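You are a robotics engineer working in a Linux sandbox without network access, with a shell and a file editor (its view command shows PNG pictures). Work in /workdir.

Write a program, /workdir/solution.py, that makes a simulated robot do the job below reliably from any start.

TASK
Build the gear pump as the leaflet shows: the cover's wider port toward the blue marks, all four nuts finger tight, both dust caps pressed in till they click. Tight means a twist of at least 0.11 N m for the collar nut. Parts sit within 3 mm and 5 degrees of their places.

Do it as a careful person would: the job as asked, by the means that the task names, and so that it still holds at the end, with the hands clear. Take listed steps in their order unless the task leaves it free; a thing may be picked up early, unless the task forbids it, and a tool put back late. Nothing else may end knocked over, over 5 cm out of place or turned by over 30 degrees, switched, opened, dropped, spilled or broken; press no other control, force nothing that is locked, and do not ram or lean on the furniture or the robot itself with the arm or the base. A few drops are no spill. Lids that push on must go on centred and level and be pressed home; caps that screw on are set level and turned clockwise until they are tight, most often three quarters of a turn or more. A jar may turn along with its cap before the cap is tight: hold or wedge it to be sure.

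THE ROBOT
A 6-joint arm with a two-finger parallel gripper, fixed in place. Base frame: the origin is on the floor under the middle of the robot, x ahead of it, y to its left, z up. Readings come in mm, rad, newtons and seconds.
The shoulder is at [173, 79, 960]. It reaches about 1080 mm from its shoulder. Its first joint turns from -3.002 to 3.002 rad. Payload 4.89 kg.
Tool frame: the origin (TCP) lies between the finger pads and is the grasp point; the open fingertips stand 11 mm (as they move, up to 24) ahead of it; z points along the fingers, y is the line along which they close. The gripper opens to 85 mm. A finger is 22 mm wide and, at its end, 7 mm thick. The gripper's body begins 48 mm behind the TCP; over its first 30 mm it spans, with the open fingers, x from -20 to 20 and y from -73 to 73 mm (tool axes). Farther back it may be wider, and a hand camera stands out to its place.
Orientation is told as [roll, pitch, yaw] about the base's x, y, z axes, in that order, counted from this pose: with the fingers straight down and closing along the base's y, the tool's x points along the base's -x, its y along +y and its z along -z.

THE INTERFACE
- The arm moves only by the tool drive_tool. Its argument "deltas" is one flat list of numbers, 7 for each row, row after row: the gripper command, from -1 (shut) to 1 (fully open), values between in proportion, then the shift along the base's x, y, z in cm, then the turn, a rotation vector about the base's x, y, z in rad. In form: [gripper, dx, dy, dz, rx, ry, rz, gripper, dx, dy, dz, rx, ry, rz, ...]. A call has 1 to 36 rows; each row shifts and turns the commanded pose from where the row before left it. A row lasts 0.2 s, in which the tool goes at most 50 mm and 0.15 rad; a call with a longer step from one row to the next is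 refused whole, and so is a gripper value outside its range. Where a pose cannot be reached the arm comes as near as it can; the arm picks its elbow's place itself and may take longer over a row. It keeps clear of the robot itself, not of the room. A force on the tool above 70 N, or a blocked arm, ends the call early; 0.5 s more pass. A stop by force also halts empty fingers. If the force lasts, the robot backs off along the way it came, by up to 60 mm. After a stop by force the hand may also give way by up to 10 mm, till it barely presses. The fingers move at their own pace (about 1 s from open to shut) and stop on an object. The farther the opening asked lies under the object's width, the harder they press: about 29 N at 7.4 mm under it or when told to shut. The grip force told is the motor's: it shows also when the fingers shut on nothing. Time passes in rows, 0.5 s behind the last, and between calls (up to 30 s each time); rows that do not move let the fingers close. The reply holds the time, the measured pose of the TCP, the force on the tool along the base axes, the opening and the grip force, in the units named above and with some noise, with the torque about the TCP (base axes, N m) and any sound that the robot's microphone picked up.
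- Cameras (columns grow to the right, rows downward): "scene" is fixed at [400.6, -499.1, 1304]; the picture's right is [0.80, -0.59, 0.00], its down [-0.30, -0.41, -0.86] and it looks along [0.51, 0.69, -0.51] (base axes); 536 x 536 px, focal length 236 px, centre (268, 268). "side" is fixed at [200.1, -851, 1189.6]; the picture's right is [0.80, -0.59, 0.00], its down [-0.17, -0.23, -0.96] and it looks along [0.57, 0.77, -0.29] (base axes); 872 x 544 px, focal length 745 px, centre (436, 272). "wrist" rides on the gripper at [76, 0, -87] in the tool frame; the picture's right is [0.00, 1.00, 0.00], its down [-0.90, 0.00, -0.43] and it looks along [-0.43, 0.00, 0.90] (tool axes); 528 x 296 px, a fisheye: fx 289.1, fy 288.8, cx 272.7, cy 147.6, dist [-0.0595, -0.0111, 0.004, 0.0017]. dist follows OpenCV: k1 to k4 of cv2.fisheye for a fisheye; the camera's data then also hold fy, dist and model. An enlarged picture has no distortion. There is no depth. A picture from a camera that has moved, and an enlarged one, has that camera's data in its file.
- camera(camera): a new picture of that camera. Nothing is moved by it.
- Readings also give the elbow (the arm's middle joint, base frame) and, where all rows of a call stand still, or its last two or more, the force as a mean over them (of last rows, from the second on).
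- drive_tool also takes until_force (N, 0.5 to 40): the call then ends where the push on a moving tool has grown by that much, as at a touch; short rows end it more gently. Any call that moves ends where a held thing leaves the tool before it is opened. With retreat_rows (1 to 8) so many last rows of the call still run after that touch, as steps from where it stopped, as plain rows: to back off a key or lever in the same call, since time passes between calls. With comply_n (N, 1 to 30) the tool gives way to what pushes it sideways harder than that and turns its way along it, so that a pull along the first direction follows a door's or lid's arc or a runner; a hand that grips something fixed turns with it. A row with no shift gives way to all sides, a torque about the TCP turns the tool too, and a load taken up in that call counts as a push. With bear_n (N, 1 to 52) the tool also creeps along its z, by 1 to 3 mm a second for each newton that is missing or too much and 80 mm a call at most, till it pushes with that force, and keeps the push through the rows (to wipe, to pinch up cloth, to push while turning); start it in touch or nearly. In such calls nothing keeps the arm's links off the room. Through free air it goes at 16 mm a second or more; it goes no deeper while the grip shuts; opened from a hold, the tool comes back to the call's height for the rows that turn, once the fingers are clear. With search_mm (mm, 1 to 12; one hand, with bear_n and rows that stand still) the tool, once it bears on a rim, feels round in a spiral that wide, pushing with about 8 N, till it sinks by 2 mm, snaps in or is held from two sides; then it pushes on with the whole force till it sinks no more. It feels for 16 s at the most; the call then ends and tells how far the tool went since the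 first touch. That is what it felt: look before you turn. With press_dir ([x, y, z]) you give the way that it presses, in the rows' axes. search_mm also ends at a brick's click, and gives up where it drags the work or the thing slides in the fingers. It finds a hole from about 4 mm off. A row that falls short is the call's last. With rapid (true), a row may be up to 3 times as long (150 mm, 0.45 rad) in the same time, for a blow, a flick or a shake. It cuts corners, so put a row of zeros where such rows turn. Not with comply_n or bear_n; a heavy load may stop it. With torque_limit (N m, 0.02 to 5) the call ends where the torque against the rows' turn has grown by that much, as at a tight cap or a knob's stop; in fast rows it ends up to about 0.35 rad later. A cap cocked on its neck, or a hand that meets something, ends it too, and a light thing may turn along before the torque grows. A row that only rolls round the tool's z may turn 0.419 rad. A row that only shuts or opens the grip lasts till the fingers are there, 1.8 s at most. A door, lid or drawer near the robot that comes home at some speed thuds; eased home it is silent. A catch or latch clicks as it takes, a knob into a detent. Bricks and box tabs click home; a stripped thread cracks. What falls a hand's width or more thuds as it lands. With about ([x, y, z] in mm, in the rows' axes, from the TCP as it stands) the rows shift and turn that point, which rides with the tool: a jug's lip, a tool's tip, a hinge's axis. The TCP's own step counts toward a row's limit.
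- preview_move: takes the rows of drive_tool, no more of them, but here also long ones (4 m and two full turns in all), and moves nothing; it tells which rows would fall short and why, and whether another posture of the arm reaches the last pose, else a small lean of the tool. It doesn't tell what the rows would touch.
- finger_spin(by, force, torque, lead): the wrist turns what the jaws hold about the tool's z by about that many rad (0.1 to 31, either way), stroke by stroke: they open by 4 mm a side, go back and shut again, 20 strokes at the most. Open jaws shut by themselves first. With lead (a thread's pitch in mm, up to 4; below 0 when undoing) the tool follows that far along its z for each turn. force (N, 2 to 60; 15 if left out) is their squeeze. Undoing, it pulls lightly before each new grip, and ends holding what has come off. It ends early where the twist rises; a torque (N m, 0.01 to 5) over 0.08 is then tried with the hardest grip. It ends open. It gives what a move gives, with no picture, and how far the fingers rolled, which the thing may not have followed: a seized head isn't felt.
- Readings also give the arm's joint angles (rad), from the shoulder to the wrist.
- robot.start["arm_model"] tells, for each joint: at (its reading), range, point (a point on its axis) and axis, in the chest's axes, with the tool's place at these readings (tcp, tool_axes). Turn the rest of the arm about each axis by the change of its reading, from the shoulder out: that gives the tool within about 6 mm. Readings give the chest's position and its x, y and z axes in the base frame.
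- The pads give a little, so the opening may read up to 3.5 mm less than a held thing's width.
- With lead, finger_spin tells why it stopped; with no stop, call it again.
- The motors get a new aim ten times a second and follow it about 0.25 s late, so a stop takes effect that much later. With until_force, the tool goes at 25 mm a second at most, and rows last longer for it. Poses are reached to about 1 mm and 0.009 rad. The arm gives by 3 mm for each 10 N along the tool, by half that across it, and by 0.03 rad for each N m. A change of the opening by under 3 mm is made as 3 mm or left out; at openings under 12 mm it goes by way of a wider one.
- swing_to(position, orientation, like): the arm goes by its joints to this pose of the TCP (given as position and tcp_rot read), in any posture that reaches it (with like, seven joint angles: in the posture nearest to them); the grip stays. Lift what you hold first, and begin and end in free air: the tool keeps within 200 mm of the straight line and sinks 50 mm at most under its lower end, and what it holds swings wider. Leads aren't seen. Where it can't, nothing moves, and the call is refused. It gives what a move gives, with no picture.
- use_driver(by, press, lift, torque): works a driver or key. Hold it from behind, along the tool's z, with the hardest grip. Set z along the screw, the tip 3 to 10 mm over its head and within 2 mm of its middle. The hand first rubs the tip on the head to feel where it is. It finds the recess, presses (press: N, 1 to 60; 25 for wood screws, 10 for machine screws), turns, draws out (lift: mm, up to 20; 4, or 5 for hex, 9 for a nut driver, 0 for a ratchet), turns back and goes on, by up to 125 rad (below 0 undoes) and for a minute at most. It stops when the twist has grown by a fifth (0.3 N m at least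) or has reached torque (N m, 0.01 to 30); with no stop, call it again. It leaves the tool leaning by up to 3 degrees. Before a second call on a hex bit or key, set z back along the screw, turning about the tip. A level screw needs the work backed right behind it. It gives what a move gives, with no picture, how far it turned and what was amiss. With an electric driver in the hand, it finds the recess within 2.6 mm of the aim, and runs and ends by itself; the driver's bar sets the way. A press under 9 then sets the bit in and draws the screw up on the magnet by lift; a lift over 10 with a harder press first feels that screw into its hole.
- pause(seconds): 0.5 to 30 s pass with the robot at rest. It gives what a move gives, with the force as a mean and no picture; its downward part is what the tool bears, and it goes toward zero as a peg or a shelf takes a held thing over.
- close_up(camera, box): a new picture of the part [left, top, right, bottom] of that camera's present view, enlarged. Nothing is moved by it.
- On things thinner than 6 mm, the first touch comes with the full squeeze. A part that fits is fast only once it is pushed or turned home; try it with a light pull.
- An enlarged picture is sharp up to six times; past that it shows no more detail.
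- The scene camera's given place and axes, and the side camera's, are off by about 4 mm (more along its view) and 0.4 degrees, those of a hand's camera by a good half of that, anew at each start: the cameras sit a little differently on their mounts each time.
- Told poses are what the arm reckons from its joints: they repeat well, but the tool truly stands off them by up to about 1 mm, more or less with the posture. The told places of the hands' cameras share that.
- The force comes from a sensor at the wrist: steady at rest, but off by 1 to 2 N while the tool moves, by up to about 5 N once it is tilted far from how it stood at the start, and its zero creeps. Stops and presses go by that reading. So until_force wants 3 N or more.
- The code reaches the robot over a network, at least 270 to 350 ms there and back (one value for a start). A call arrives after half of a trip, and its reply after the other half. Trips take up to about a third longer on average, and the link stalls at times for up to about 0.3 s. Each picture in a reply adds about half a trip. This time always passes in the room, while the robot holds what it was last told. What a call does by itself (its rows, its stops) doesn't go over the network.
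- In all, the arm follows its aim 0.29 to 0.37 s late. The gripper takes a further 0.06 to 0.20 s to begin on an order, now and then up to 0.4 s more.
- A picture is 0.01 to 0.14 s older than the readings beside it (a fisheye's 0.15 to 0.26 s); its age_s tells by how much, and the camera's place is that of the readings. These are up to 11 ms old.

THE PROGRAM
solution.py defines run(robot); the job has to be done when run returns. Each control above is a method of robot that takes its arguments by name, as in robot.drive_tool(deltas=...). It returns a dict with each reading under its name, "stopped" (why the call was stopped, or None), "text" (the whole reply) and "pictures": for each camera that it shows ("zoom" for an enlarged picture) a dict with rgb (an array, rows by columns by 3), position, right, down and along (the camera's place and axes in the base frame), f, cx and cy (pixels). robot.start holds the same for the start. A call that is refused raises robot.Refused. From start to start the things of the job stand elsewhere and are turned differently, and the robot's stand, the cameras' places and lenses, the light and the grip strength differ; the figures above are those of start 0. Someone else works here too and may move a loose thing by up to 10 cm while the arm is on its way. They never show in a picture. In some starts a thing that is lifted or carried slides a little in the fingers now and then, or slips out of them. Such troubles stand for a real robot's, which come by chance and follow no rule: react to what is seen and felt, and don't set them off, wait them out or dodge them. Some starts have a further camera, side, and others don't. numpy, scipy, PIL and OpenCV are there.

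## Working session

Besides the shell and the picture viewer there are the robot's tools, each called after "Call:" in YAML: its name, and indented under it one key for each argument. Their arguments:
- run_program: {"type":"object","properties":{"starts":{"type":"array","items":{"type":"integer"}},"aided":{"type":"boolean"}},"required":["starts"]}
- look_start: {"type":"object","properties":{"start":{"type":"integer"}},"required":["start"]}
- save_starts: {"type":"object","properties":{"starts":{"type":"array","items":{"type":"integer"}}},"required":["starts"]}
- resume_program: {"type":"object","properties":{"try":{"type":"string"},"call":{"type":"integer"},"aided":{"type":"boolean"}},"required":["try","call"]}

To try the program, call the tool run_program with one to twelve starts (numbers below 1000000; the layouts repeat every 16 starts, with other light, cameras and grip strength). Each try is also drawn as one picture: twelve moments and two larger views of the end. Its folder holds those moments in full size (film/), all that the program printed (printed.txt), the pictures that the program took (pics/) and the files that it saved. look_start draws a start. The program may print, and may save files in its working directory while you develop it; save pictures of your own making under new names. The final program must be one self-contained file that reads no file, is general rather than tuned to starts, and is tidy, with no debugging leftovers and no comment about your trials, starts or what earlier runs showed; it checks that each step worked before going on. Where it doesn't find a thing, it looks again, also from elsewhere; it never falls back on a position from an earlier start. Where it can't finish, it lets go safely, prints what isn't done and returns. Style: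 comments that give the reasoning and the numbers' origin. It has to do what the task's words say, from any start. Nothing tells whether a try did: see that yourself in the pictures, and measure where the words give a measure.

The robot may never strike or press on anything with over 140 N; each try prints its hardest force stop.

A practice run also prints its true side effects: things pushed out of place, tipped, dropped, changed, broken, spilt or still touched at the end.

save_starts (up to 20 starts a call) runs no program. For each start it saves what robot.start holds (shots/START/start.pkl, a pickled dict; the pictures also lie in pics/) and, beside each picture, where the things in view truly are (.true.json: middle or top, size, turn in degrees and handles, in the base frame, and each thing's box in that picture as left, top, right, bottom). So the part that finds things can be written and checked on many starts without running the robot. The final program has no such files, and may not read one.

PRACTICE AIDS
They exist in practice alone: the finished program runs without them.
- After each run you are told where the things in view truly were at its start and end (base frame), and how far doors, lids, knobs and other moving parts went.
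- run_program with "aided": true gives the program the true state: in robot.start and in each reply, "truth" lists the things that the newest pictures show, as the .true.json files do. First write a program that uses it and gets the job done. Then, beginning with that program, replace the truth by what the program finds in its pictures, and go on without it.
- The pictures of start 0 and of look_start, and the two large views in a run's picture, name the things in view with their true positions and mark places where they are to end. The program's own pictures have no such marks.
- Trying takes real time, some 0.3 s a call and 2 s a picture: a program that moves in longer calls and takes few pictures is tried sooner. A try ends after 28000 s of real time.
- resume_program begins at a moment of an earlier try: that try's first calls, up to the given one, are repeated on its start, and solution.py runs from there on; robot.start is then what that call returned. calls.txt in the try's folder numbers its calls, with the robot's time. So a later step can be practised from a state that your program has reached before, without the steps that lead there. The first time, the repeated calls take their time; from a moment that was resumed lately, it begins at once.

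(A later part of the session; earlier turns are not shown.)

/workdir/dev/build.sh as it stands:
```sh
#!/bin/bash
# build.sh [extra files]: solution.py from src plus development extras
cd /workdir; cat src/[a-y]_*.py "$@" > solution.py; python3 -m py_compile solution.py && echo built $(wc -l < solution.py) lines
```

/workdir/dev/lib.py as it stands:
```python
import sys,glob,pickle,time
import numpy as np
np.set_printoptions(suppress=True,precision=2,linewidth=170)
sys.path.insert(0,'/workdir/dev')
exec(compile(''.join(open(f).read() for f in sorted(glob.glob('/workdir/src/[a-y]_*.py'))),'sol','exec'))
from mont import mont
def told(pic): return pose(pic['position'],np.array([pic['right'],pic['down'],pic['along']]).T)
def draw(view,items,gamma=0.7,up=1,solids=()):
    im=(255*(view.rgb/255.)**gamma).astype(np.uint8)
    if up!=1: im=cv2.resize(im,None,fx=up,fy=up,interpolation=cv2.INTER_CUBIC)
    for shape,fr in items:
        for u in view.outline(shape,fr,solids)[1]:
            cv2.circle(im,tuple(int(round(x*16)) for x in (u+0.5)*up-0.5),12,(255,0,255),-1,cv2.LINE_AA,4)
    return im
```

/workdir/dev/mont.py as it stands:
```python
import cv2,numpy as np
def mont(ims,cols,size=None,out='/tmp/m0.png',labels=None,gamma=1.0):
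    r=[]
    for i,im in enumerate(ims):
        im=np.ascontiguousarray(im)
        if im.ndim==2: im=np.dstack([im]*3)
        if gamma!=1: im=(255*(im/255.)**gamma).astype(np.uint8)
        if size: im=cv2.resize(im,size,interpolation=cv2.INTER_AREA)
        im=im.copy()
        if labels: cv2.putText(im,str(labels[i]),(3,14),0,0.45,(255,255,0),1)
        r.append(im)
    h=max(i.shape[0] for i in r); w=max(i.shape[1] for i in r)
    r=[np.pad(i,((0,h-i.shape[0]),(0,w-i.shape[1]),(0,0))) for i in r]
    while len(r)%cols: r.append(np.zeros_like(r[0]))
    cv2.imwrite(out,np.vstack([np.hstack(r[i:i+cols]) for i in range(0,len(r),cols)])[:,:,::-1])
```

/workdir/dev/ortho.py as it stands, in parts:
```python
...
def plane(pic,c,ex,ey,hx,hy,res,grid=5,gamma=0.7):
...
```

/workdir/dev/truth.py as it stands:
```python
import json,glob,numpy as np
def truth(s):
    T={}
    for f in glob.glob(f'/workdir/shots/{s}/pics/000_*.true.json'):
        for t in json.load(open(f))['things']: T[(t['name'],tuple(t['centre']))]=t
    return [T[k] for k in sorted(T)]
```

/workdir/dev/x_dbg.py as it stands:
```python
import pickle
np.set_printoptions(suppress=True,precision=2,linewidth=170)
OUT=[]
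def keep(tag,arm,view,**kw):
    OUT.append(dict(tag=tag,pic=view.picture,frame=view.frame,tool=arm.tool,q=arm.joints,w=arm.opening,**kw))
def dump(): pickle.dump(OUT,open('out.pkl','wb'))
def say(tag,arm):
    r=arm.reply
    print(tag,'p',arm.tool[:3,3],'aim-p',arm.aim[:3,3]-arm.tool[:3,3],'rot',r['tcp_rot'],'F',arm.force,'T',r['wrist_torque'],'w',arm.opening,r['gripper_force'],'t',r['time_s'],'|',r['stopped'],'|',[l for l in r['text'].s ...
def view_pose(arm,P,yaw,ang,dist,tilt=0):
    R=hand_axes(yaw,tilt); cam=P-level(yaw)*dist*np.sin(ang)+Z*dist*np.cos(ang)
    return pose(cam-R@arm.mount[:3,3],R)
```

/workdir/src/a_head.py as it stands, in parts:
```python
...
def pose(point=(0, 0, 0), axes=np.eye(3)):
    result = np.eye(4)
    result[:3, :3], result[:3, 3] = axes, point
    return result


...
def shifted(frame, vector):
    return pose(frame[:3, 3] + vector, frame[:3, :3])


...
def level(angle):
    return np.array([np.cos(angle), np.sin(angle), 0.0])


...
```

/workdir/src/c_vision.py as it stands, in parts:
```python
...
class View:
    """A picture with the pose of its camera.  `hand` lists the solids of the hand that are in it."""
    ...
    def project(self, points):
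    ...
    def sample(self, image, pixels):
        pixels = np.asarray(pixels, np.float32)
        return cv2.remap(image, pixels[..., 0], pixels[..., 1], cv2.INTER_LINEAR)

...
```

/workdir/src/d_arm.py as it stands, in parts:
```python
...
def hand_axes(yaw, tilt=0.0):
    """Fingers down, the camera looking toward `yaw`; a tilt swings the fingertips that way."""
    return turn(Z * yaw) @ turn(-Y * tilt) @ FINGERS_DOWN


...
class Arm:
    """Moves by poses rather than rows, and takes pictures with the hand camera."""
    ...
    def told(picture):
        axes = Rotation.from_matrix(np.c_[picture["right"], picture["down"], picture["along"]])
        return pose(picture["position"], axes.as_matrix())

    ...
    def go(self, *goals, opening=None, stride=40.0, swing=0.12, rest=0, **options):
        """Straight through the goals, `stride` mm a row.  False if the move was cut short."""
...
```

View /tmp/m0.png

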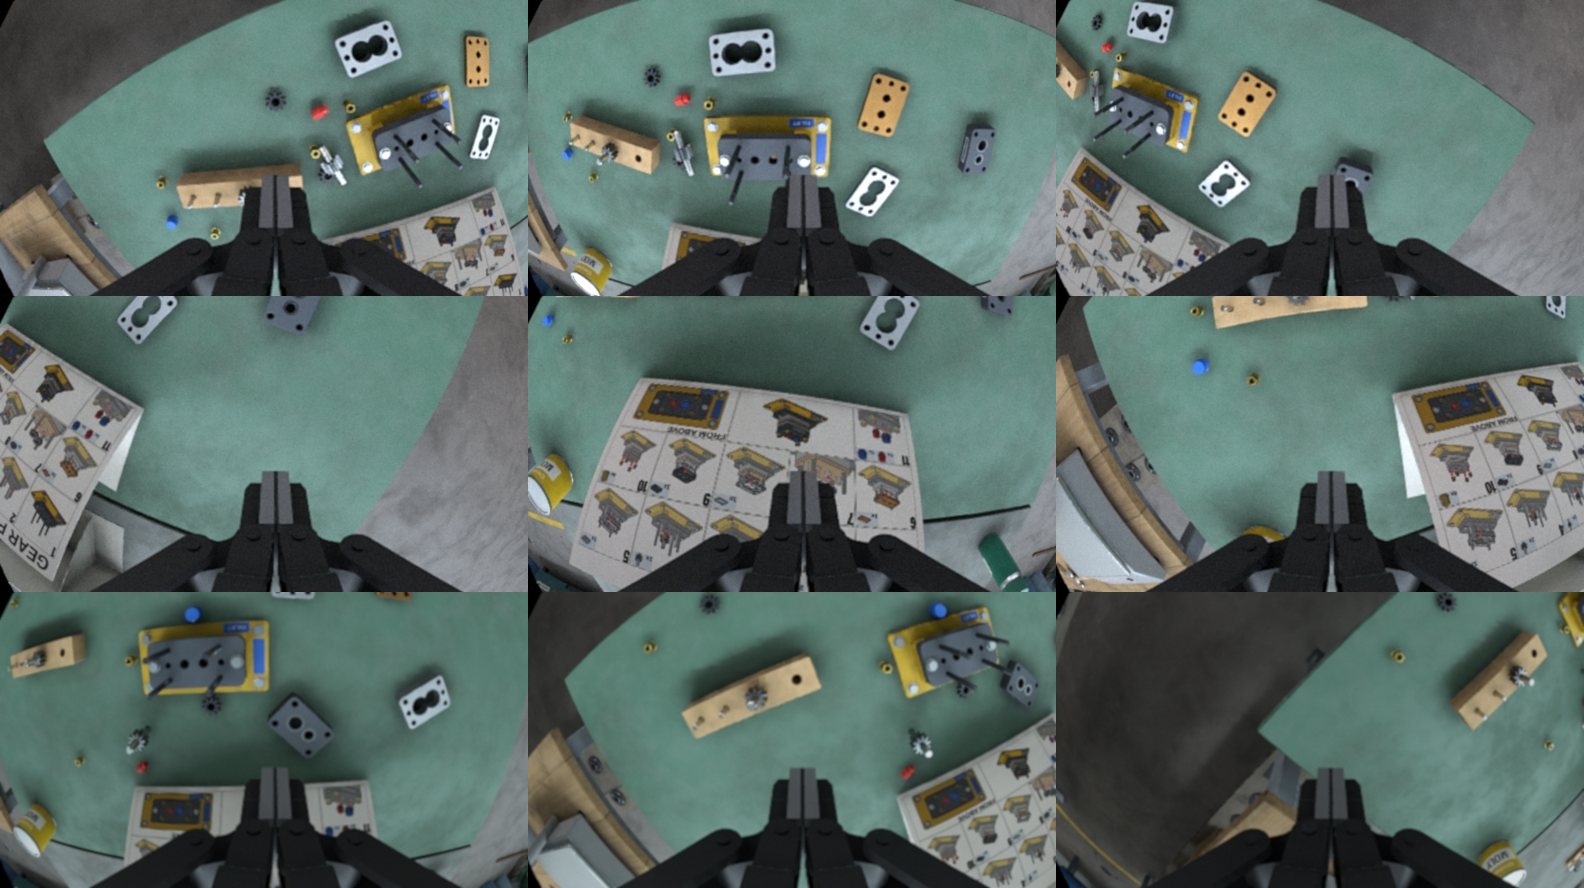

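View /tmp/m1.png

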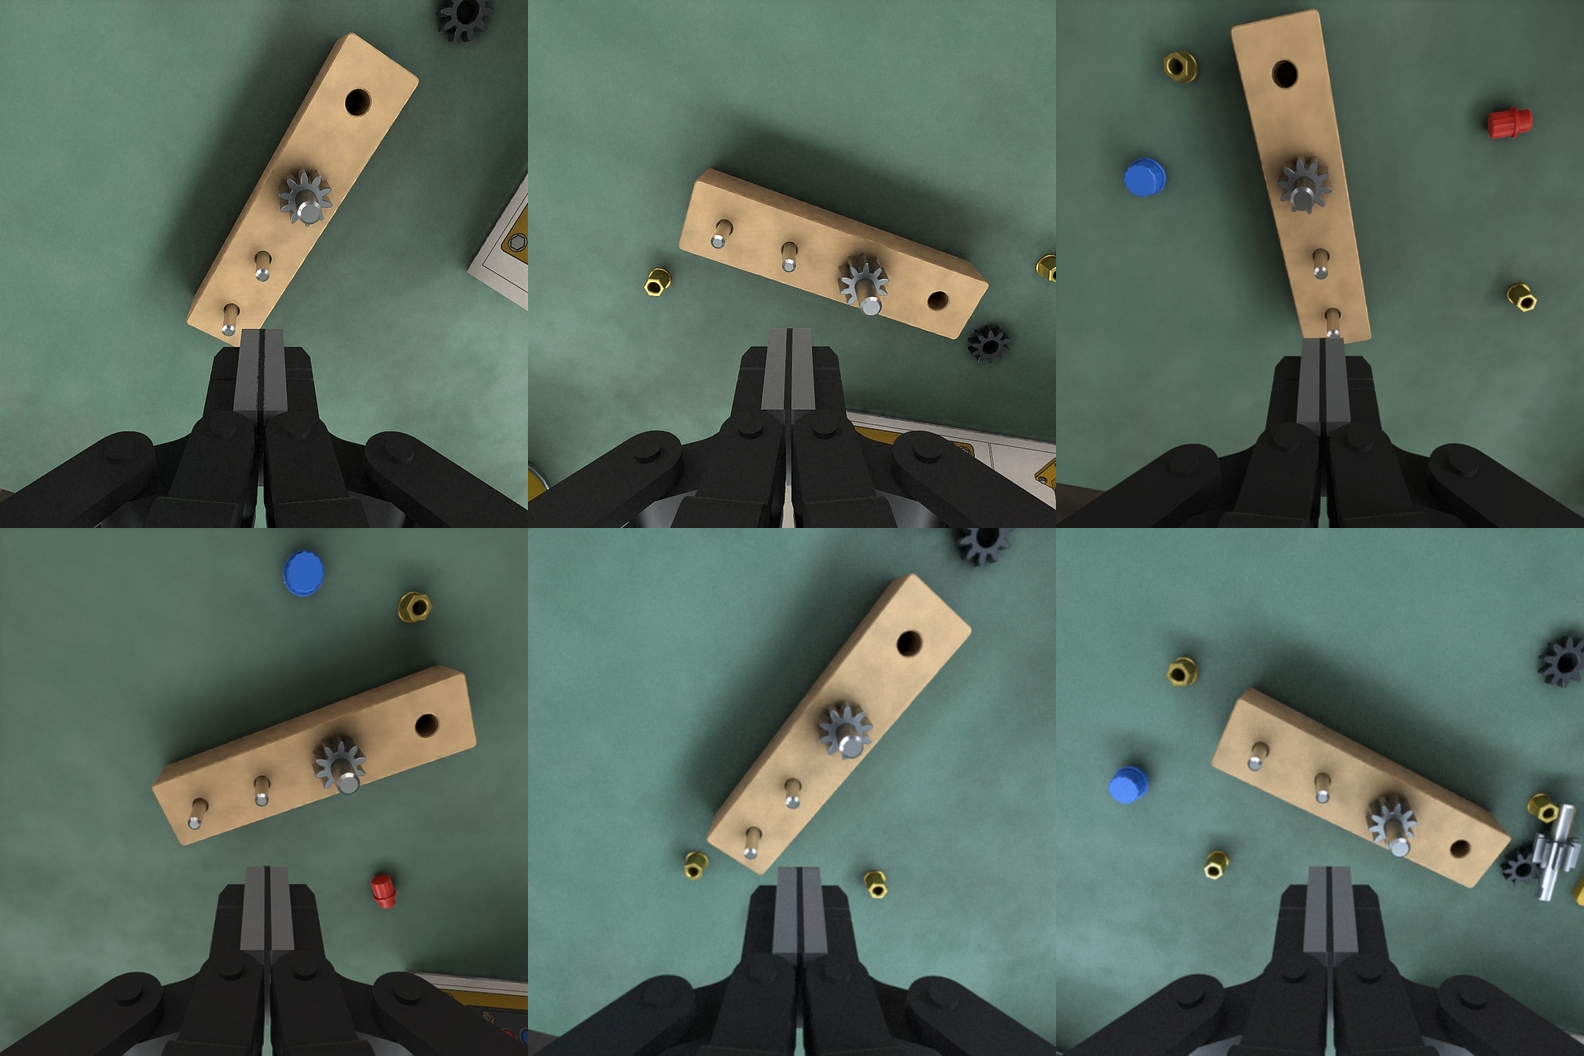

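```bash
cd /workdir && cat dev/dims.py | head -40; cat > dev/t9.py <<'E'
from lib import *
from truth import truth
from ortho import plane
ims=[]
for s in (0,3,5):
    o=pickle.load(open(f'runs/010_start{s}/out.pkl','rb'))
    t=[x for x in truth(s) if x['name']=='idler gear'][0]
    a=np.radians(t['yaw']); c=np.r_[t['centre'][:2],778.7]
    for e in o:
        if e['tag']=='rack': ims.append(plane(e['pic'],c+level(a)*20,level(a),level(a+np.pi/2),110,35,0.25,5))
mont(ims,2)
ims=[]
for s in range(8):
    o=pickle.load(open(f'runs/010_start{s}/out.pkl','rb'))
    H=np.zeros((400,400))
    for e in o:
        if e['tag']!='rack': continue
        im=cv2.GaussianBlur(e['pic']['rgb'].astype(np.float32),(0,0),1.2)[:330]+6
        u=np.log(im[...,0]/im[...,1]); v=np.log(im[...,2]/im[...,1])
        g=u<-0.15; u0,v0=np.median(u[g]),np.median(v[g])
        print(s,round(u0,3),round(v0,3),np.percentile(u[g]-u0,[1,10,90,99]),np.percentile(v[g]-v0,[1,10,90,99]),np.median(im[g],0))
        H+=np.histogram2d((v-v0).ravel(),(u-u0).ravel(),400,[[-1.5,1],[-1,1.5]])[0]
    ims.append(np.clip(np.log1p(H)*40,0,255).astype(np.uint8))
mont(ims,4,out='/tmp/m1.png')
E
python3 dev/t9.py
```

```text
from lib import *
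from scipy.spatial import cKDTree
def dim_jac(make,d,v,F,m,Sk):
    px=v.project(carry(F,m[0])); sc=v.scale(carry(F,m[0]).mean(0)); eye=carry(inverse(F),v.eye); j=[]
    for s2 in Sk:
        P2,T2=s2.edges(eye); dist,i=cKDTree(P2).query(m[0]); dl=P2[i]-m[0]; dl-=T2[i]*(dl*T2[i]).sum(1)[:,None]
        dl[length(dl)>0.45]=0
        j.append(((v.project(carry(F,m[0]+dl))-px)*m[2]).sum(1)/sc/0.2)
    return np.array(j).T
def fit_dims(make,d,views,F,spread,mount=True,its=(1.5,1,.7,.6),prior=1.0,axes=np.eye(3)):
    base=[v.frame for v in views]; x=np.zeros(12); d=np.array(d,float); d0=d.copy()
    sp=np.r_[spread,[3,3,3,.01,.01,.01] if mount else np.zeros(6)]; free=np.flatnonzero(sp)
    def setup(x):
        for v,b in zip(views,base): v.frame=b@pose(x[6:9],turn(x[9:]))
        return nudged(F,x,F[:3,3],axes)
    for reach in its:
        S=make(d); Sk=[make(d+0.2*np.eye(len(d))[k]) for k in range(len(d))]
        G=setup(x); ms=[v.match(S,G,reach) for v in views]
        Jd=np.vstack([dim_jac(make,d,v,G,m,Sk) for v,m in zip(views,ms)])
        def misses(x):
            G=setup(x); return np.concatenate([v.misses(G,m) for v,m in zip(views,ms)])
        r=misses(x); Jx=np.array([(misses(x+0.01*sp*(np.arange(12)==k))-r)/0.01 for k in free]).T
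        J=np.c_[Jx,Jd*prior]; w=np.concatenate([m[3] for m in ms]); st=np.zeros(J.shape[1]); cur=np.r_[x[free]/sp[free],(d-d0)/prior]
        for k in range(8):
            ww=w/(1+((r+J@st)/(0.7*reach))**2)**2; st=-np.linalg.solve(J.T*ww@J+np.eye(len(st)),J.T*ww@r+cur)
        x[free]+=st[:len(free)]*sp[free]; d=d+st[len(free):]*prior
    return d,setup(x),x
0 -0.227 -0.137 [-0.05 -0.04  0.05  0.07] [-0.07 -0.03  0.01  0.03] [101.04 126.2  111.04]
0 -0.237 -0.13 [-0.04 -0.02  0.05  0.08] [-0.07 -0.01  0.01  0.02] [105.07 134.67 118.01]
1 -0.253 -0.121 [-0.06 -0.04  0.04  0.07] [-0.06 -0.04  0.01  0.05] [ 89.22 114.83 102.35]
1 -0.26 -0.11 [-0.04 -0.03  0.04  0.07] [-0.07 -0.02  0.01  0.03] [115.09 150.57 135.  ]
2 -0.301 -0.098 [-0.06 -0.04  0.03  0.08] [-0.06 -0.02  0.02  0.03] [ 90.05 124.23 112.53]
2 -0.319 -0.095 [-0.04 -0.02  0.04  0.09] [-0.07 -0.01  0.02  0.04] [ 84.43 117.83 106.74]
3 -0.211 -0.132 [-0.1  -0.04  0.03  0.05] [-0.04 -0.01  0.02  0.23] [ 84.96 104.62  92.36]
3 -0.226 -0.129 [-0.21 -0.03  0.04  0.06] [-0.07 -0.01  0.01  0.52] [ 90.04 112.85  99.48]
4 -0.322 -0.113 [-0.05 -0.04  0.04  0.09] [-0.06 -0.01  0.01  0.03] [ 88.67 120.24 107.95]
4 -0.334 -0.105 [-0.04 -0.02  0.04  0.08] [-0.08 -0.01  0.01  0.03] [ 96.71 136.7  122.96]
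5 -0.277 -0.072 [-0.05 -0.04  0.04  0.08] [-0.05 -0.01  0.02  0.03] [105.78 141.32 131.86]
5 -0.289 -0.068 [-0.04 -0.02  0.04  0.09] [-0.06 -0.01  0.02  0.15] [102.6  138.48 129.12]
6 -0.231 -0.132 [-0.05 -0.04  0.04  0.06] [-0.06 -0.02  0.01  0.02] [ 90.03 112.42  98.91]
6 -0.239 -0.123 [-0.03 -0.02  0.04  0.07] [-0.06 -0.02  0.02  0.03] [114.91 147.87 130.38]
7 -0.231 -0.125 [-0.06 -0.03  0.03  0.07] [-0.06 -0.02  0.02  0.03] [101.45 130.82 114.74]
7 -0.242 -0.124 [-0.04 -0.03  0.04  0.07] [-0.06 -0.02  0.02  0.04] [102.38 132.57 116.73]
```

View /tmp/m0.png

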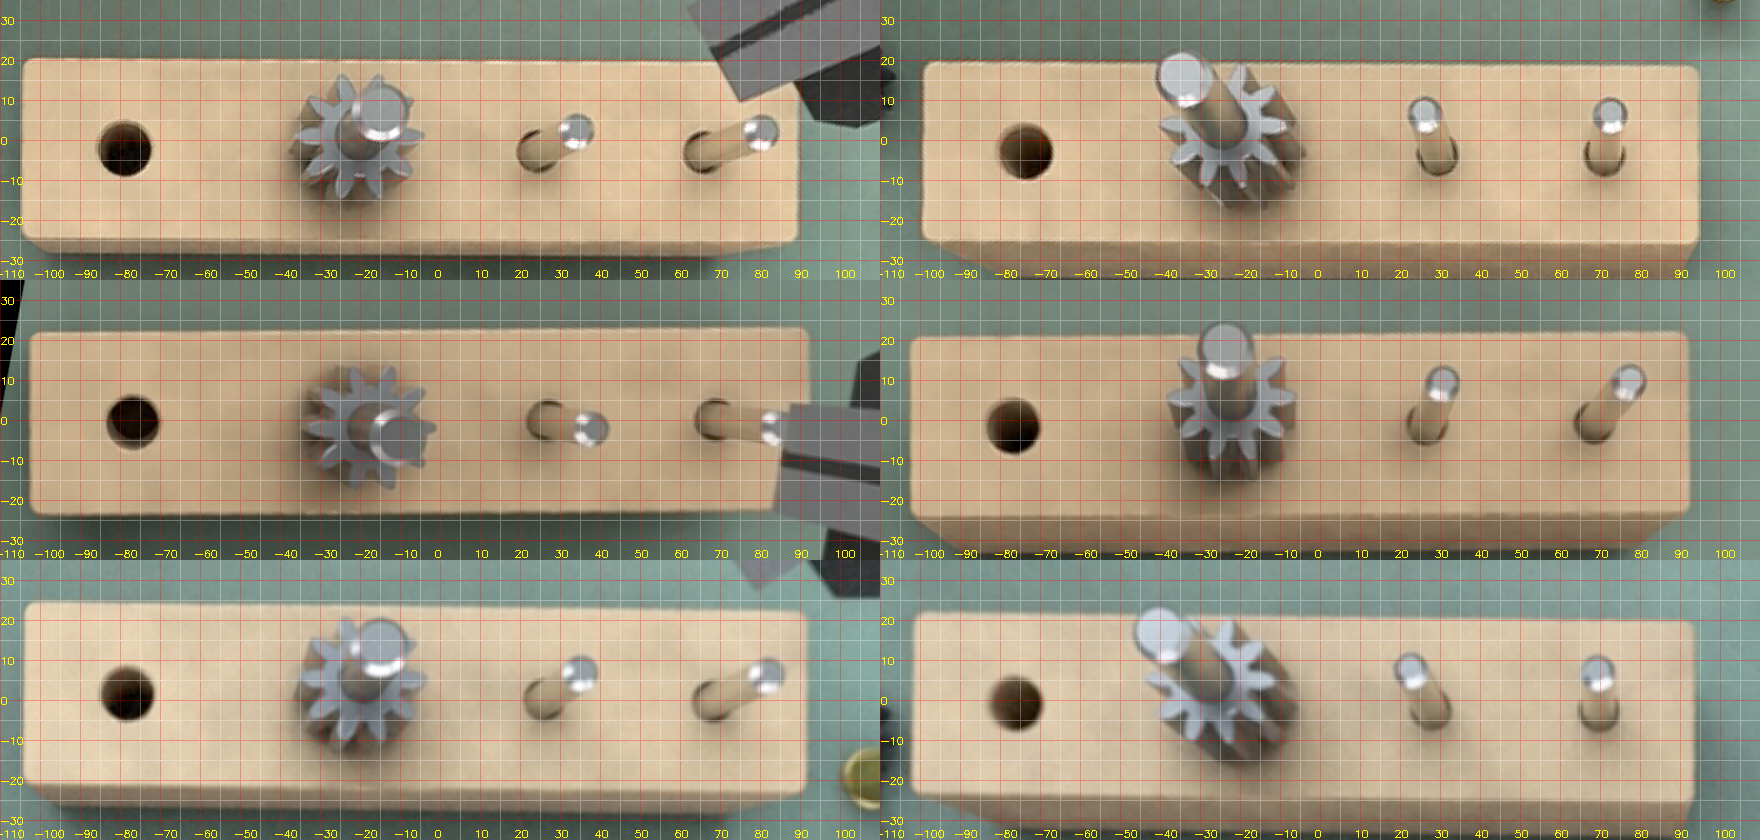

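View /tmp/m1.png

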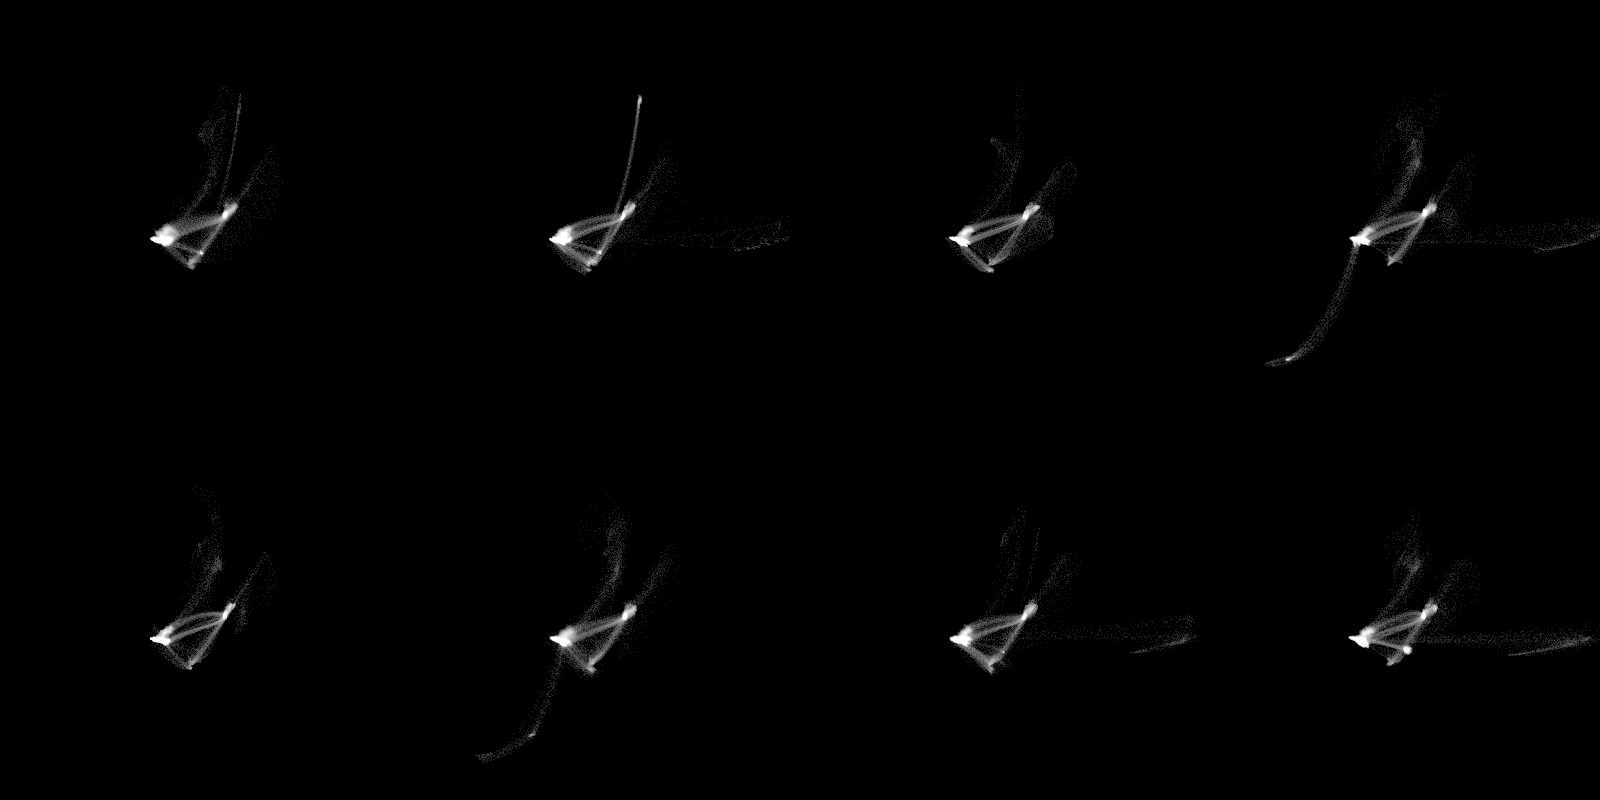

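```bash
cd /workdir && python3 - <<'E'
import pickle,numpy as np
o=pickle.load(open('runs/006_start1/out.pkl','rb'))
for e in o[:2]+o[12:14]:
    p=e['pic']; print({k:(np.round(v,3).tolist() if k!='rgb' and not isinstance(v,str) else '') for k,v in p.items()})
E
cat > dev/e5.py <<'E'
def run(robot):
    arm=Arm(robot)
    foot=np.array([60,0,0.])
    sc=robot.start['pictures']['scene']; v=View(sc,arm.told(sc))
    im=cv2.GaussianBlur(v.rgb.astype(np.float32),(0,0),1.2)+6
    u=np.log(im[...,0]/im[...,1]); w=np.log(im[...,2]/im[...,1])
    green=((u<-0.12)&(w<0.02)&(w>u)).astype(np.float32)
    def on_bench(p):
        g=np.array([p+(x,y,0) for x in range(-120,121,20) for y in range(-120,121,20)])
        return v.sample(green,v.project(g)[None]).mean()
    azs=[a for a in np.arange(-6,7)*0.4 if max(on_bench(foot+level(a)*r+Z*740) for r in (560,850))>0.35]
    print(np.array(azs))
    arm.go(shifted(arm.tool,Z*(1130-arm.tool[2,3])),opening=0)
    for r,tilt,aa in ((450,-0.1,azs),(700,0.05,azs[::-1])):
        for a in aa:
            R=hand_axes(a,tilt); cam=foot+level(a)*r+Z*1220
            arm.go(pose(cam-R@arm.mount[:3,3],R),rest=1)
            for box in ([0,0,296,296],[232,0,528,296]):
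                pic=robot.close_up(camera='wrist',box=box)['pictures']['zoom']
                keep('survey',arm,View(pic,arm.tool@arm.mount))
    OUT.append(dict(tag='start',start={k:x for k,x in robot.start.items()}))
    dump()
E
dev/build.sh dev/x_dbg.py dev/e5.py
```

```text
{'position': [623.6, -49.7, 1087.3], 'right': [0.001, 1.0, -0.0], 'down': [0.902, -0.001, 0.432], 'along': [0.432, -0.0, -0.902], 'f': 289.1, 'cx': 272.7, 'cy': 147.6, 'fy': 288.8, 'dist': [-0.06, -0.011, 0.004, 0.002], 'model': '', 'age_s': 0.233, 'rgb': ''}
{'position': [682.9, -11.8, 1001.7], 'right': [0.0, 1.0, 0.0], 'down': [0.902, -0.0, 0.431], 'along': [0.431, 0.0, -0.902], 'f': 641.7, 'cx': 264.9, 'cy': 396.8, 'age_s': 0.244, 'rgb': ''}
{'position': [620.9, -279.0, 996.6], 'right': [0.001, 1.0, -0.0], 'down': [0.904, -0.001, 0.429], 'along': [0.429, -0.001, -0.904], 'f': 1504.8, 'cx': 262.4, 'cy': -229.3, 'age_s': 0.22, 'rgb': ''}
{'position': [772.0, -138.3, 996.9], 'right': [0.93, 0.366, 0.002], 'down': [0.33, -0.841, 0.429], 'along': [0.159, -0.398, -0.903], 'f': 1648.8, 'cx': 274.5, 'cy': -4.2, 'age_s': 0.236, 'rgb': ''}
built 593 lines
```

Call:
run_program:
  starts: [18,19,21,24,25,28]
  aided: true

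```text
start 18: the program ran to its end; ended at 33 s after 25 calls; force stops 0; side effects: none; picture: runs/011_start18/film.png
truly, at the start (base frame, mm): dowel pin middle [834.0, -439.0, 775.0], turned -91.0 degrees; dowel pin middle [834.0, -481.0, 775.0], turned -91.0 degrees; drive gear middle [989.0, -201.0, 779.0], turned 163.0 degrees; idler gear middle [835.0, -391.0, 795.0], turned -91.0 degrees; thick gear housing middle [938.0, 241.0, 750.0], turned 122.0 degrees; centre plate middle [740.0, 174.0, 745.0], turned 1.0 degrees; narrow gear middle [689.0, -405.0, 745.0], turned 109.0 degrees; thin gear housing middle [753.0, 29.0, 745.0], turned 178.0 degrees; pump cover middle [982.0, 42.0, 752.0], turned 47.0 degrees; collar nut middle [699.0, -519.0, 748.0], turned 134.0 degrees; collar nut middle [682.0, -86.0, 748.0], turned 131.0 degrees; collar nut middle [873.0, -213.0, 748.0], turned 169.0 degrees; collar nut middle [1050.0, -375.0, 748.0], turned 156.0 degrees; inlet dust cap middle [815.0, -106.0, 751.0], turned 65.0 degrees; outlet dust cap middle [1057.0, -225.0, 749.0], turned -57.0 degrees
truly, at the end (base frame, mm): dowel pin middle [834.0, -439.0, 775.0], turned -91.0 degrees; dowel pin middle [834.0, -481.0, 775.0], turned -91.0 degrees; drive gear middle [989.0, -201.0, 779.0], turned 163.0 degrees; idler gear middle [835.0, -391.0, 795.0], turned -91.0 degrees; thick gear housing middle [938.0, 241.0, 750.0], turned 122.0 degrees; centre plate middle [740.0, 174.0, 745.0], turned 1.0 degrees; narrow gear middle [689.0, -405.0, 745.0], turned 109.0 degrees; narrow gear middle [952.0, -90.0, 745.0], turned 63.0 degrees; thin gear housing middle [753.0, 29.0, 745.0], turned 178.0 degrees; pump cover middle [982.0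, 42.0, 752.0], turned 47.0 degrees; collar nut middle [699.0, -519.0, 748.0], turned 134.0 degrees; collar nut middle [682.0, -86.0, 748.0], turned 131.0 degrees; collar nut middle [873.0, -213.0, 748.0], turned 169.0 degrees; collar nut middle [1050.0, -375.0, 748.0], turned 156.0 degrees; inlet dust cap middle [815.0, -106.0, 751.0], turned 65.0 degrees; outlet dust cap middle [1057.0, -225.0, 749.0], turned -57.0 degrees
[-0.8 -0.4  0.   0.4]

start 19: the program ran to its end; ended at 37 s after 31 calls; force stops 0; side effects: none; picture: runs/011_start19/film.png
truly, at the start (base frame, mm): dowel pin middle [761.0, 117.0, 775.0], turned -20.0 degrees; dowel pin middle [800.0, 102.0, 775.0], turned -20.0 degrees; drive gear middle [357.0, 432.0, 779.0], turned -136.0 degrees; idler gear middle [716.0, 133.0, 795.0], turned -20.0 degrees; thick gear housing middle [448.0, 521.0, 750.0], turned -76.0 degrees; centre plate middle [179.0, 650.0, 745.0], turned -170.0 degrees; narrow gear middle [606.0, 272.0, 745.0], turned 5.0 degrees; narrow gear middle [394.0, 214.0, 745.0], turned -57.0 degrees; thin gear housing middle [456.0, 285.0, 745.0], turned 101.0 degrees; pump cover middle [433.0, 741.0, 752.0], turned -83.0 degrees; collar nut middle [326.0, 369.0, 748.0], turned -173.0 degrees; collar nut middle [628.0, 100.0, 748.0], turned -68.0 degrees; collar nut middle [872.0, 221.0, 748.0], turned 51.0 degrees; collar nut middle [530.0, 180.0, 748.0], turned -22.0 degrees; inlet dust cap middle [667.0, 43.0, 751.0], turned -131.0 degrees; outlet dust cap middle [754.0, 254.0, 749.0], turned -110.0 degrees
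truly, at the end (base frame, mm): dowel pin middle [761.0, 117.0, 775.0], turned -20.0 degrees; dowel pin middle [800.0, 102.0, 775.0], turned -20.0 degrees; drive gear middle [357.0, 432.0, 779.0], turned -136.0 degrees; idler gear middle [716.0, 133.0, 795.0], turned -20.0 degrees; thick gear housing middle [448.0, 521.0, 750.0], turned -76.0 degrees; centre plate middle [179.0, 650.0, 745.0], turned -170.0 degrees; narrow gear middle [606.0, 272.0, 745.0], turned 5.0 degrees; narrow gear middle [394.0, 214.0, 745.0], turned -57.0 degrees; thin gear housing middle [456.0, 285.0, 745.0], turned 101.0 degrees; pump cover middle [433.0, 741.0, 752.0], turned -83.0 degrees; collar nut middle [326.0, 369.0, 748.0], turned -173.0 degrees; collar nut middle [628.0, 100.0, 748.0], turned -68.0 degrees; collar nut middle [872.0, 221.0, 748.0], turned 51.0 degrees; collar nut middle [530.0, 180.0, 748.0], turned -22.0 degrees; inlet dust cap middle [667.0, 43.0, 751.0], turned -131.0 degrees; outlet dust cap middle [754.0, 254.0, 749.0], turned -110.0 degrees
[0.  0.4 0.8 1.2 1.6]

start 21: the program ran to its end; ended at 40 s after 31 calls; force stops 0; side effects: none; picture: runs/011_start21/film.png
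truly, at the start (base frame, mm): dowel pin middle [706.0, -364.0, 775.0], turned -106.0 degrees; dowel pin middle [694.0, -404.0, 775.0], turned -106.0 degrees; drive gear middle [736.0, -185.0, 754.0], turned -80.0 degrees; idler gear middle [720.0, -318.0, 795.0], turned -106.0 degrees; thick gear housing middle [583.0, -78.0, 750.0], turned 93.0 degrees; centre plate middle [660.0, 122.0, 745.0], turned -13.0 degrees; narrow gear middle [612.0, -229.0, 745.0], turned -90.0 degrees; narrow gear middle [757.0, -198.0, 745.0], turned 178.0 degrees; thin gear housing middle [812.0, 122.0, 745.0], turned 153.0 degrees; pump cover middle [728.0, 313.0, 752.0], turned 1.0 degrees; collar nut middle [707.0, -203.0, 748.0], turned 103.0 degrees; collar nut middle [658.0, -132.0, 748.0], turned -156.0 degrees; collar nut middle [799.0, -427.0, 748.0], turned -132.0 degrees; collar nut middle [664.0, -461.0, 748.0], turned -48.0 degrees; inlet dust cap middle [744.0, -490.0, 751.0], turned 90.0 degrees; outlet dust cap middle [649.0, -176.0, 749.0], turned -76.0 degrees
truly, at the end (base frame, mm): dowel pin middle [706.0, -364.0, 775.0], turned -106.0 degrees; dowel pin middle [694.0, -404.0, 775.0], turned -106.0 degrees; drive gear middle [736.0, -185.0, 754.0], turned -80.0 degrees; idler gear middle [720.0, -318.0, 795.0], turned -106.0 degrees; thick gear housing middle [583.0, -78.0, 750.0], turned 93.0 degrees; centre plate middle [660.0, 122.0, 745.0], turned -13.0 degrees; narrow gear middle [612.0, -229.0, 745.0], turned -90.0 degrees; narrow gear middle [757.0, -198.0, 745.0], turned 178.0 degrees; thin gear housing middle [812.0, 122.0, 745.0], turned 153.0 degrees; pump cover middle [728.0, 313.0, 752.0], turned 1.0 degrees; collar nut middle [707.0, -203.0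, 748.0], turned 103.0 degrees; collar nut middle [658.0, -132.0, 748.0], turned -156.0 degrees; collar nut middle [799.0, -427.0, 748.0], turned -132.0 degrees; collar nut middle [664.0, -461.0, 748.0], turned -48.0 degrees; inlet dust cap middle [744.0, -490.0, 751.0], turned 90.0 degrees; outlet dust cap middle [649.0, -176.0, 749.0], turned -76.0 degrees
[-0.8 -0.4  0.   0.4  0.8]

start 24: the program ran to its end; ended at 33 s after 25 calls; force stops 0; side effects: none; picture: runs/011_start24/film.png
truly, at the start (base frame, mm): dowel pin middle [859.0, -263.0, 775.0], turned -91.0 degrees; dowel pin middle [859.0, -305.0, 775.0], turned -91.0 degrees; drive gear middle [636.0, -31.0, 779.0], turned -112.0 degrees; idler gear middle [860.0, -215.0, 795.0], turned -91.0 degrees; thick gear housing middle [770.0, 101.0, 750.0], turned 104.0 degrees; centre plate middle [571.0, 319.0, 745.0], turned 138.0 degrees; narrow gear middle [581.0, -244.0, 745.0], turned 17.0 degrees; narrow gear middle [560.0, 6.0, 745.0], turned 32.0 degrees; thin gear housing middle [632.0, 155.0, 745.0], turned -88.0 degrees; pump cover middle [849.0, 354.0, 752.0], turned -163.0 degrees; collar nut middle [806.0, 21.0, 748.0], turned 37.0 degrees; collar nut middle [567.0, -316.0, 748.0], turned 113.0 degrees; collar nut middle [759.0, -450.0, 748.0], turned -10.0 degrees; collar nut middle [513.0, -296.0, 748.0], turned -176.0 degrees; inlet dust cap middle [709.0, -516.0, 751.0], turned -154.0 degrees; outlet dust cap middle [557.0, -386.0, 749.0], turned 2.0 degrees
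truly, at the end (base frame, mm): dowel pin middle [859.0, -263.0, 775.0], turned -91.0 degrees; dowel pin middle [859.0, -305.0, 775.0], turned -91.0 degrees; drive gear middle [636.0, -31.0, 779.0], turned -112.0 degrees; idler gear middle [860.0, -215.0, 795.0], turned -91.0 degrees; thick gear housing middle [770.0, 101.0, 750.0], turned 104.0 degrees; centre plate middle [571.0, 319.0, 745.0], turned 138.0 degrees; narrow gear middle [581.0, -244.0, 745.0], turned 17.0 degrees; narrow gear middle [560.0, 6.0, 745.0], turned 32.0 degrees; thin gear housing middle [632.0, 155.0, 745.0], turned -88.0 degrees; pump cover middle [849.0, 354.0, 752.0], turned -163.0 degrees; collar nut middle [806.0, 21.0, 748.0], turned 37.0 degrees; collar nut middle [567.0, -316.0, 748.0], turned 113.0 degrees; collar nut middle [759.0, -450.0, 748.0], turned -10.0 degrees; collar nut middle [513.0, -296.0, 748.0], turned -176.0 degrees; inlet dust cap middle [709.0, -516.0, 751.0], turned -154.0 degrees; outlet dust cap middle [557.0, -386.0, 749.0], turned 2.0 degrees
[-0.8 -0.4  0.   0.4]

start 25: the program ran to its end; ended at 39 s after 31 calls; force stops 0; side effects: none; picture: runs/011_start25/film.png
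truly, at the start (base frame, mm): dowel pin middle [820.0, -401.0, 775.0], turned -90.0 degrees; dowel pin middle [820.0, -443.0, 775.0], turned -90.0 degrees; drive gear middle [928.0, -184.0, 779.0], turned -48.0 degrees; idler gear middle [820.0, -353.0, 795.0], turned -90.0 degrees; thick gear housing middle [754.0, 117.0, 750.0], turned -113.0 degrees; centre plate middle [696.0, -35.0, 745.0], turned -84.0 degrees; narrow gear middle [889.0, 108.0, 745.0], turned 121.0 degrees; narrow gear middle [622.0, 93.0, 745.0], turned 82.0 degrees; thin gear housing middle [923.0, -91.0, 745.0], turned 68.0 degrees; pump cover middle [802.0, 281.0, 752.0], turned -89.0 degrees; collar nut middle [764.0, -491.0, 748.0], turned -143.0 degrees; collar nut middle [758.0, -372.0, 748.0], turned 2.0 degrees; collar nut middle [671.0, -160.0, 748.0], turned -48.0 degrees; collar nut middle [978.0, -263.0, 748.0], turned 38.0 degrees; inlet dust cap middle [756.0, -164.0, 751.0], turned 30.0 degrees; outlet dust cap middle [698.0, -249.0, 749.0], turned 39.0 degrees
truly, at the end (base frame, mm): dowel pin middle [820.0, -401.0, 775.0], turned -90.0 degrees; dowel pin middle [820.0, -443.0, 775.0], turned -90.0 degrees; drive gear middle [928.0, -184.0, 779.0], turned -48.0 degrees; idler gear middle [820.0, -353.0, 795.0], turned -90.0 degrees; thick gear housing middle [754.0, 117.0, 750.0], turned -113.0 degrees; centre plate middle [696.0, -35.0, 745.0], turned -84.0 degrees; narrow gear middle [889.0, 108.0, 745.0], turned 121.0 degrees; narrow gear middle [622.0, 93.0, 745.0], turned 82.0 degrees; thin gear housing middle [923.0, -91.0, 745.0], turned 68.0 degrees; pump cover middle [802.0, 281.0, 752.0], turned -89.0 degrees; collar nut middle [764.0, -491.0, 748.0],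 turned -143.0 degrees; collar nut middle [758.0, -372.0, 748.0], turned 2.0 degrees; collar nut middle [671.0, -160.0, 748.0], turned -48.0 degrees; collar nut middle [978.0, -263.0, 748.0], turned 38.0 degrees; inlet dust cap middle [756.0, -164.0, 751.0], turned 30.0 degrees; outlet dust cap middle [698.0, -249.0, 749.0], turned 39.0 degrees
[-0.8 -0.4  0.   0.4  0.8]

start 28: the program ran to its end; ended at 37 s after 31 calls; force stops 0; side effects: none; picture: runs/011_start28/film.png
truly, at the start (base frame, mm): dowel pin middle [800.0, -312.0, 775.0], turned -90.0 degrees; dowel pin middle [800.0, -354.0, 775.0], turned -90.0 degrees; drive gear middle [689.0, -85.0, 779.0], turned 68.0 degrees; idler gear middle [800.0, -264.0, 795.0], turned -90.0 degrees; thick gear housing middle [869.0, 284.0, 750.0], turned -167.0 degrees; centre plate middle [887.0, 118.0, 745.0], turned 6.0 degrees; narrow gear middle [853.0, -119.0, 745.0], turned 38.0 degrees; narrow gear middle [905.0, -6.0, 745.0], turned -141.0 degrees; thin gear housing middle [763.0, 252.0, 745.0], turned 72.0 degrees; pump cover middle [670.0, 28.0, 752.0], turned 178.0 degrees; collar nut middle [1022.0, -354.0, 748.0], turned -108.0 degrees; collar nut middle [643.0, -75.0, 748.0], turned -114.0 degrees; collar nut middle [601.0, -99.0, 748.0], turned -179.0 degrees; inlet dust cap middle [716.0, -302.0, 751.0], turned -52.0 degrees; outlet dust cap middle [971.0, -289.0, 749.0], turned -148.0 degrees
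truly, at the end (base frame, mm): dowel pin middle [800.0, -312.0, 775.0], turned -90.0 degrees; dowel pin middle [800.0, -354.0, 775.0], turned -90.0 degrees; drive gear middle [689.0, -85.0, 779.0], turned 68.0 degrees; idler gear middle [800.0, -264.0, 795.0], turned -90.0 degrees; thick gear housing middle [869.0, 284.0, 750.0], turned -167.0 degrees; centre plate middle [887.0, 118.0, 745.0], turned 6.0 degrees; narrow gear middle [853.0, -119.0, 745.0], turned 38.0 degrees; narrow gear middle [905.0, -6.0, 745.0], turned -141.0 degrees; thin gear housing middle [763.0, 252.0, 745.0], turned 72.0 degrees; pump cover middle [670.0, 28.0, 752.0], turned 178.0 degrees; collar nut middle [764.0, 104.0, 748.0], turned -107.0 degrees; collar nut middle [1022.0, -354.0, 748.0], turned -108.0 degrees; collar nut middle [643.0, -75.0, 748.0], turned -114.0 degrees; collar nut middle [601.0, -99.0, 748.0], turned -179.0 degrees; inlet dust cap middle [716.0, -302.0, 751.0], turned -52.0 degrees; outlet dust cap middle [971.0, -289.0, 749.0], turned -148.0 degrees
[-0.8 -0.4  0.   0.4  0.8]
```

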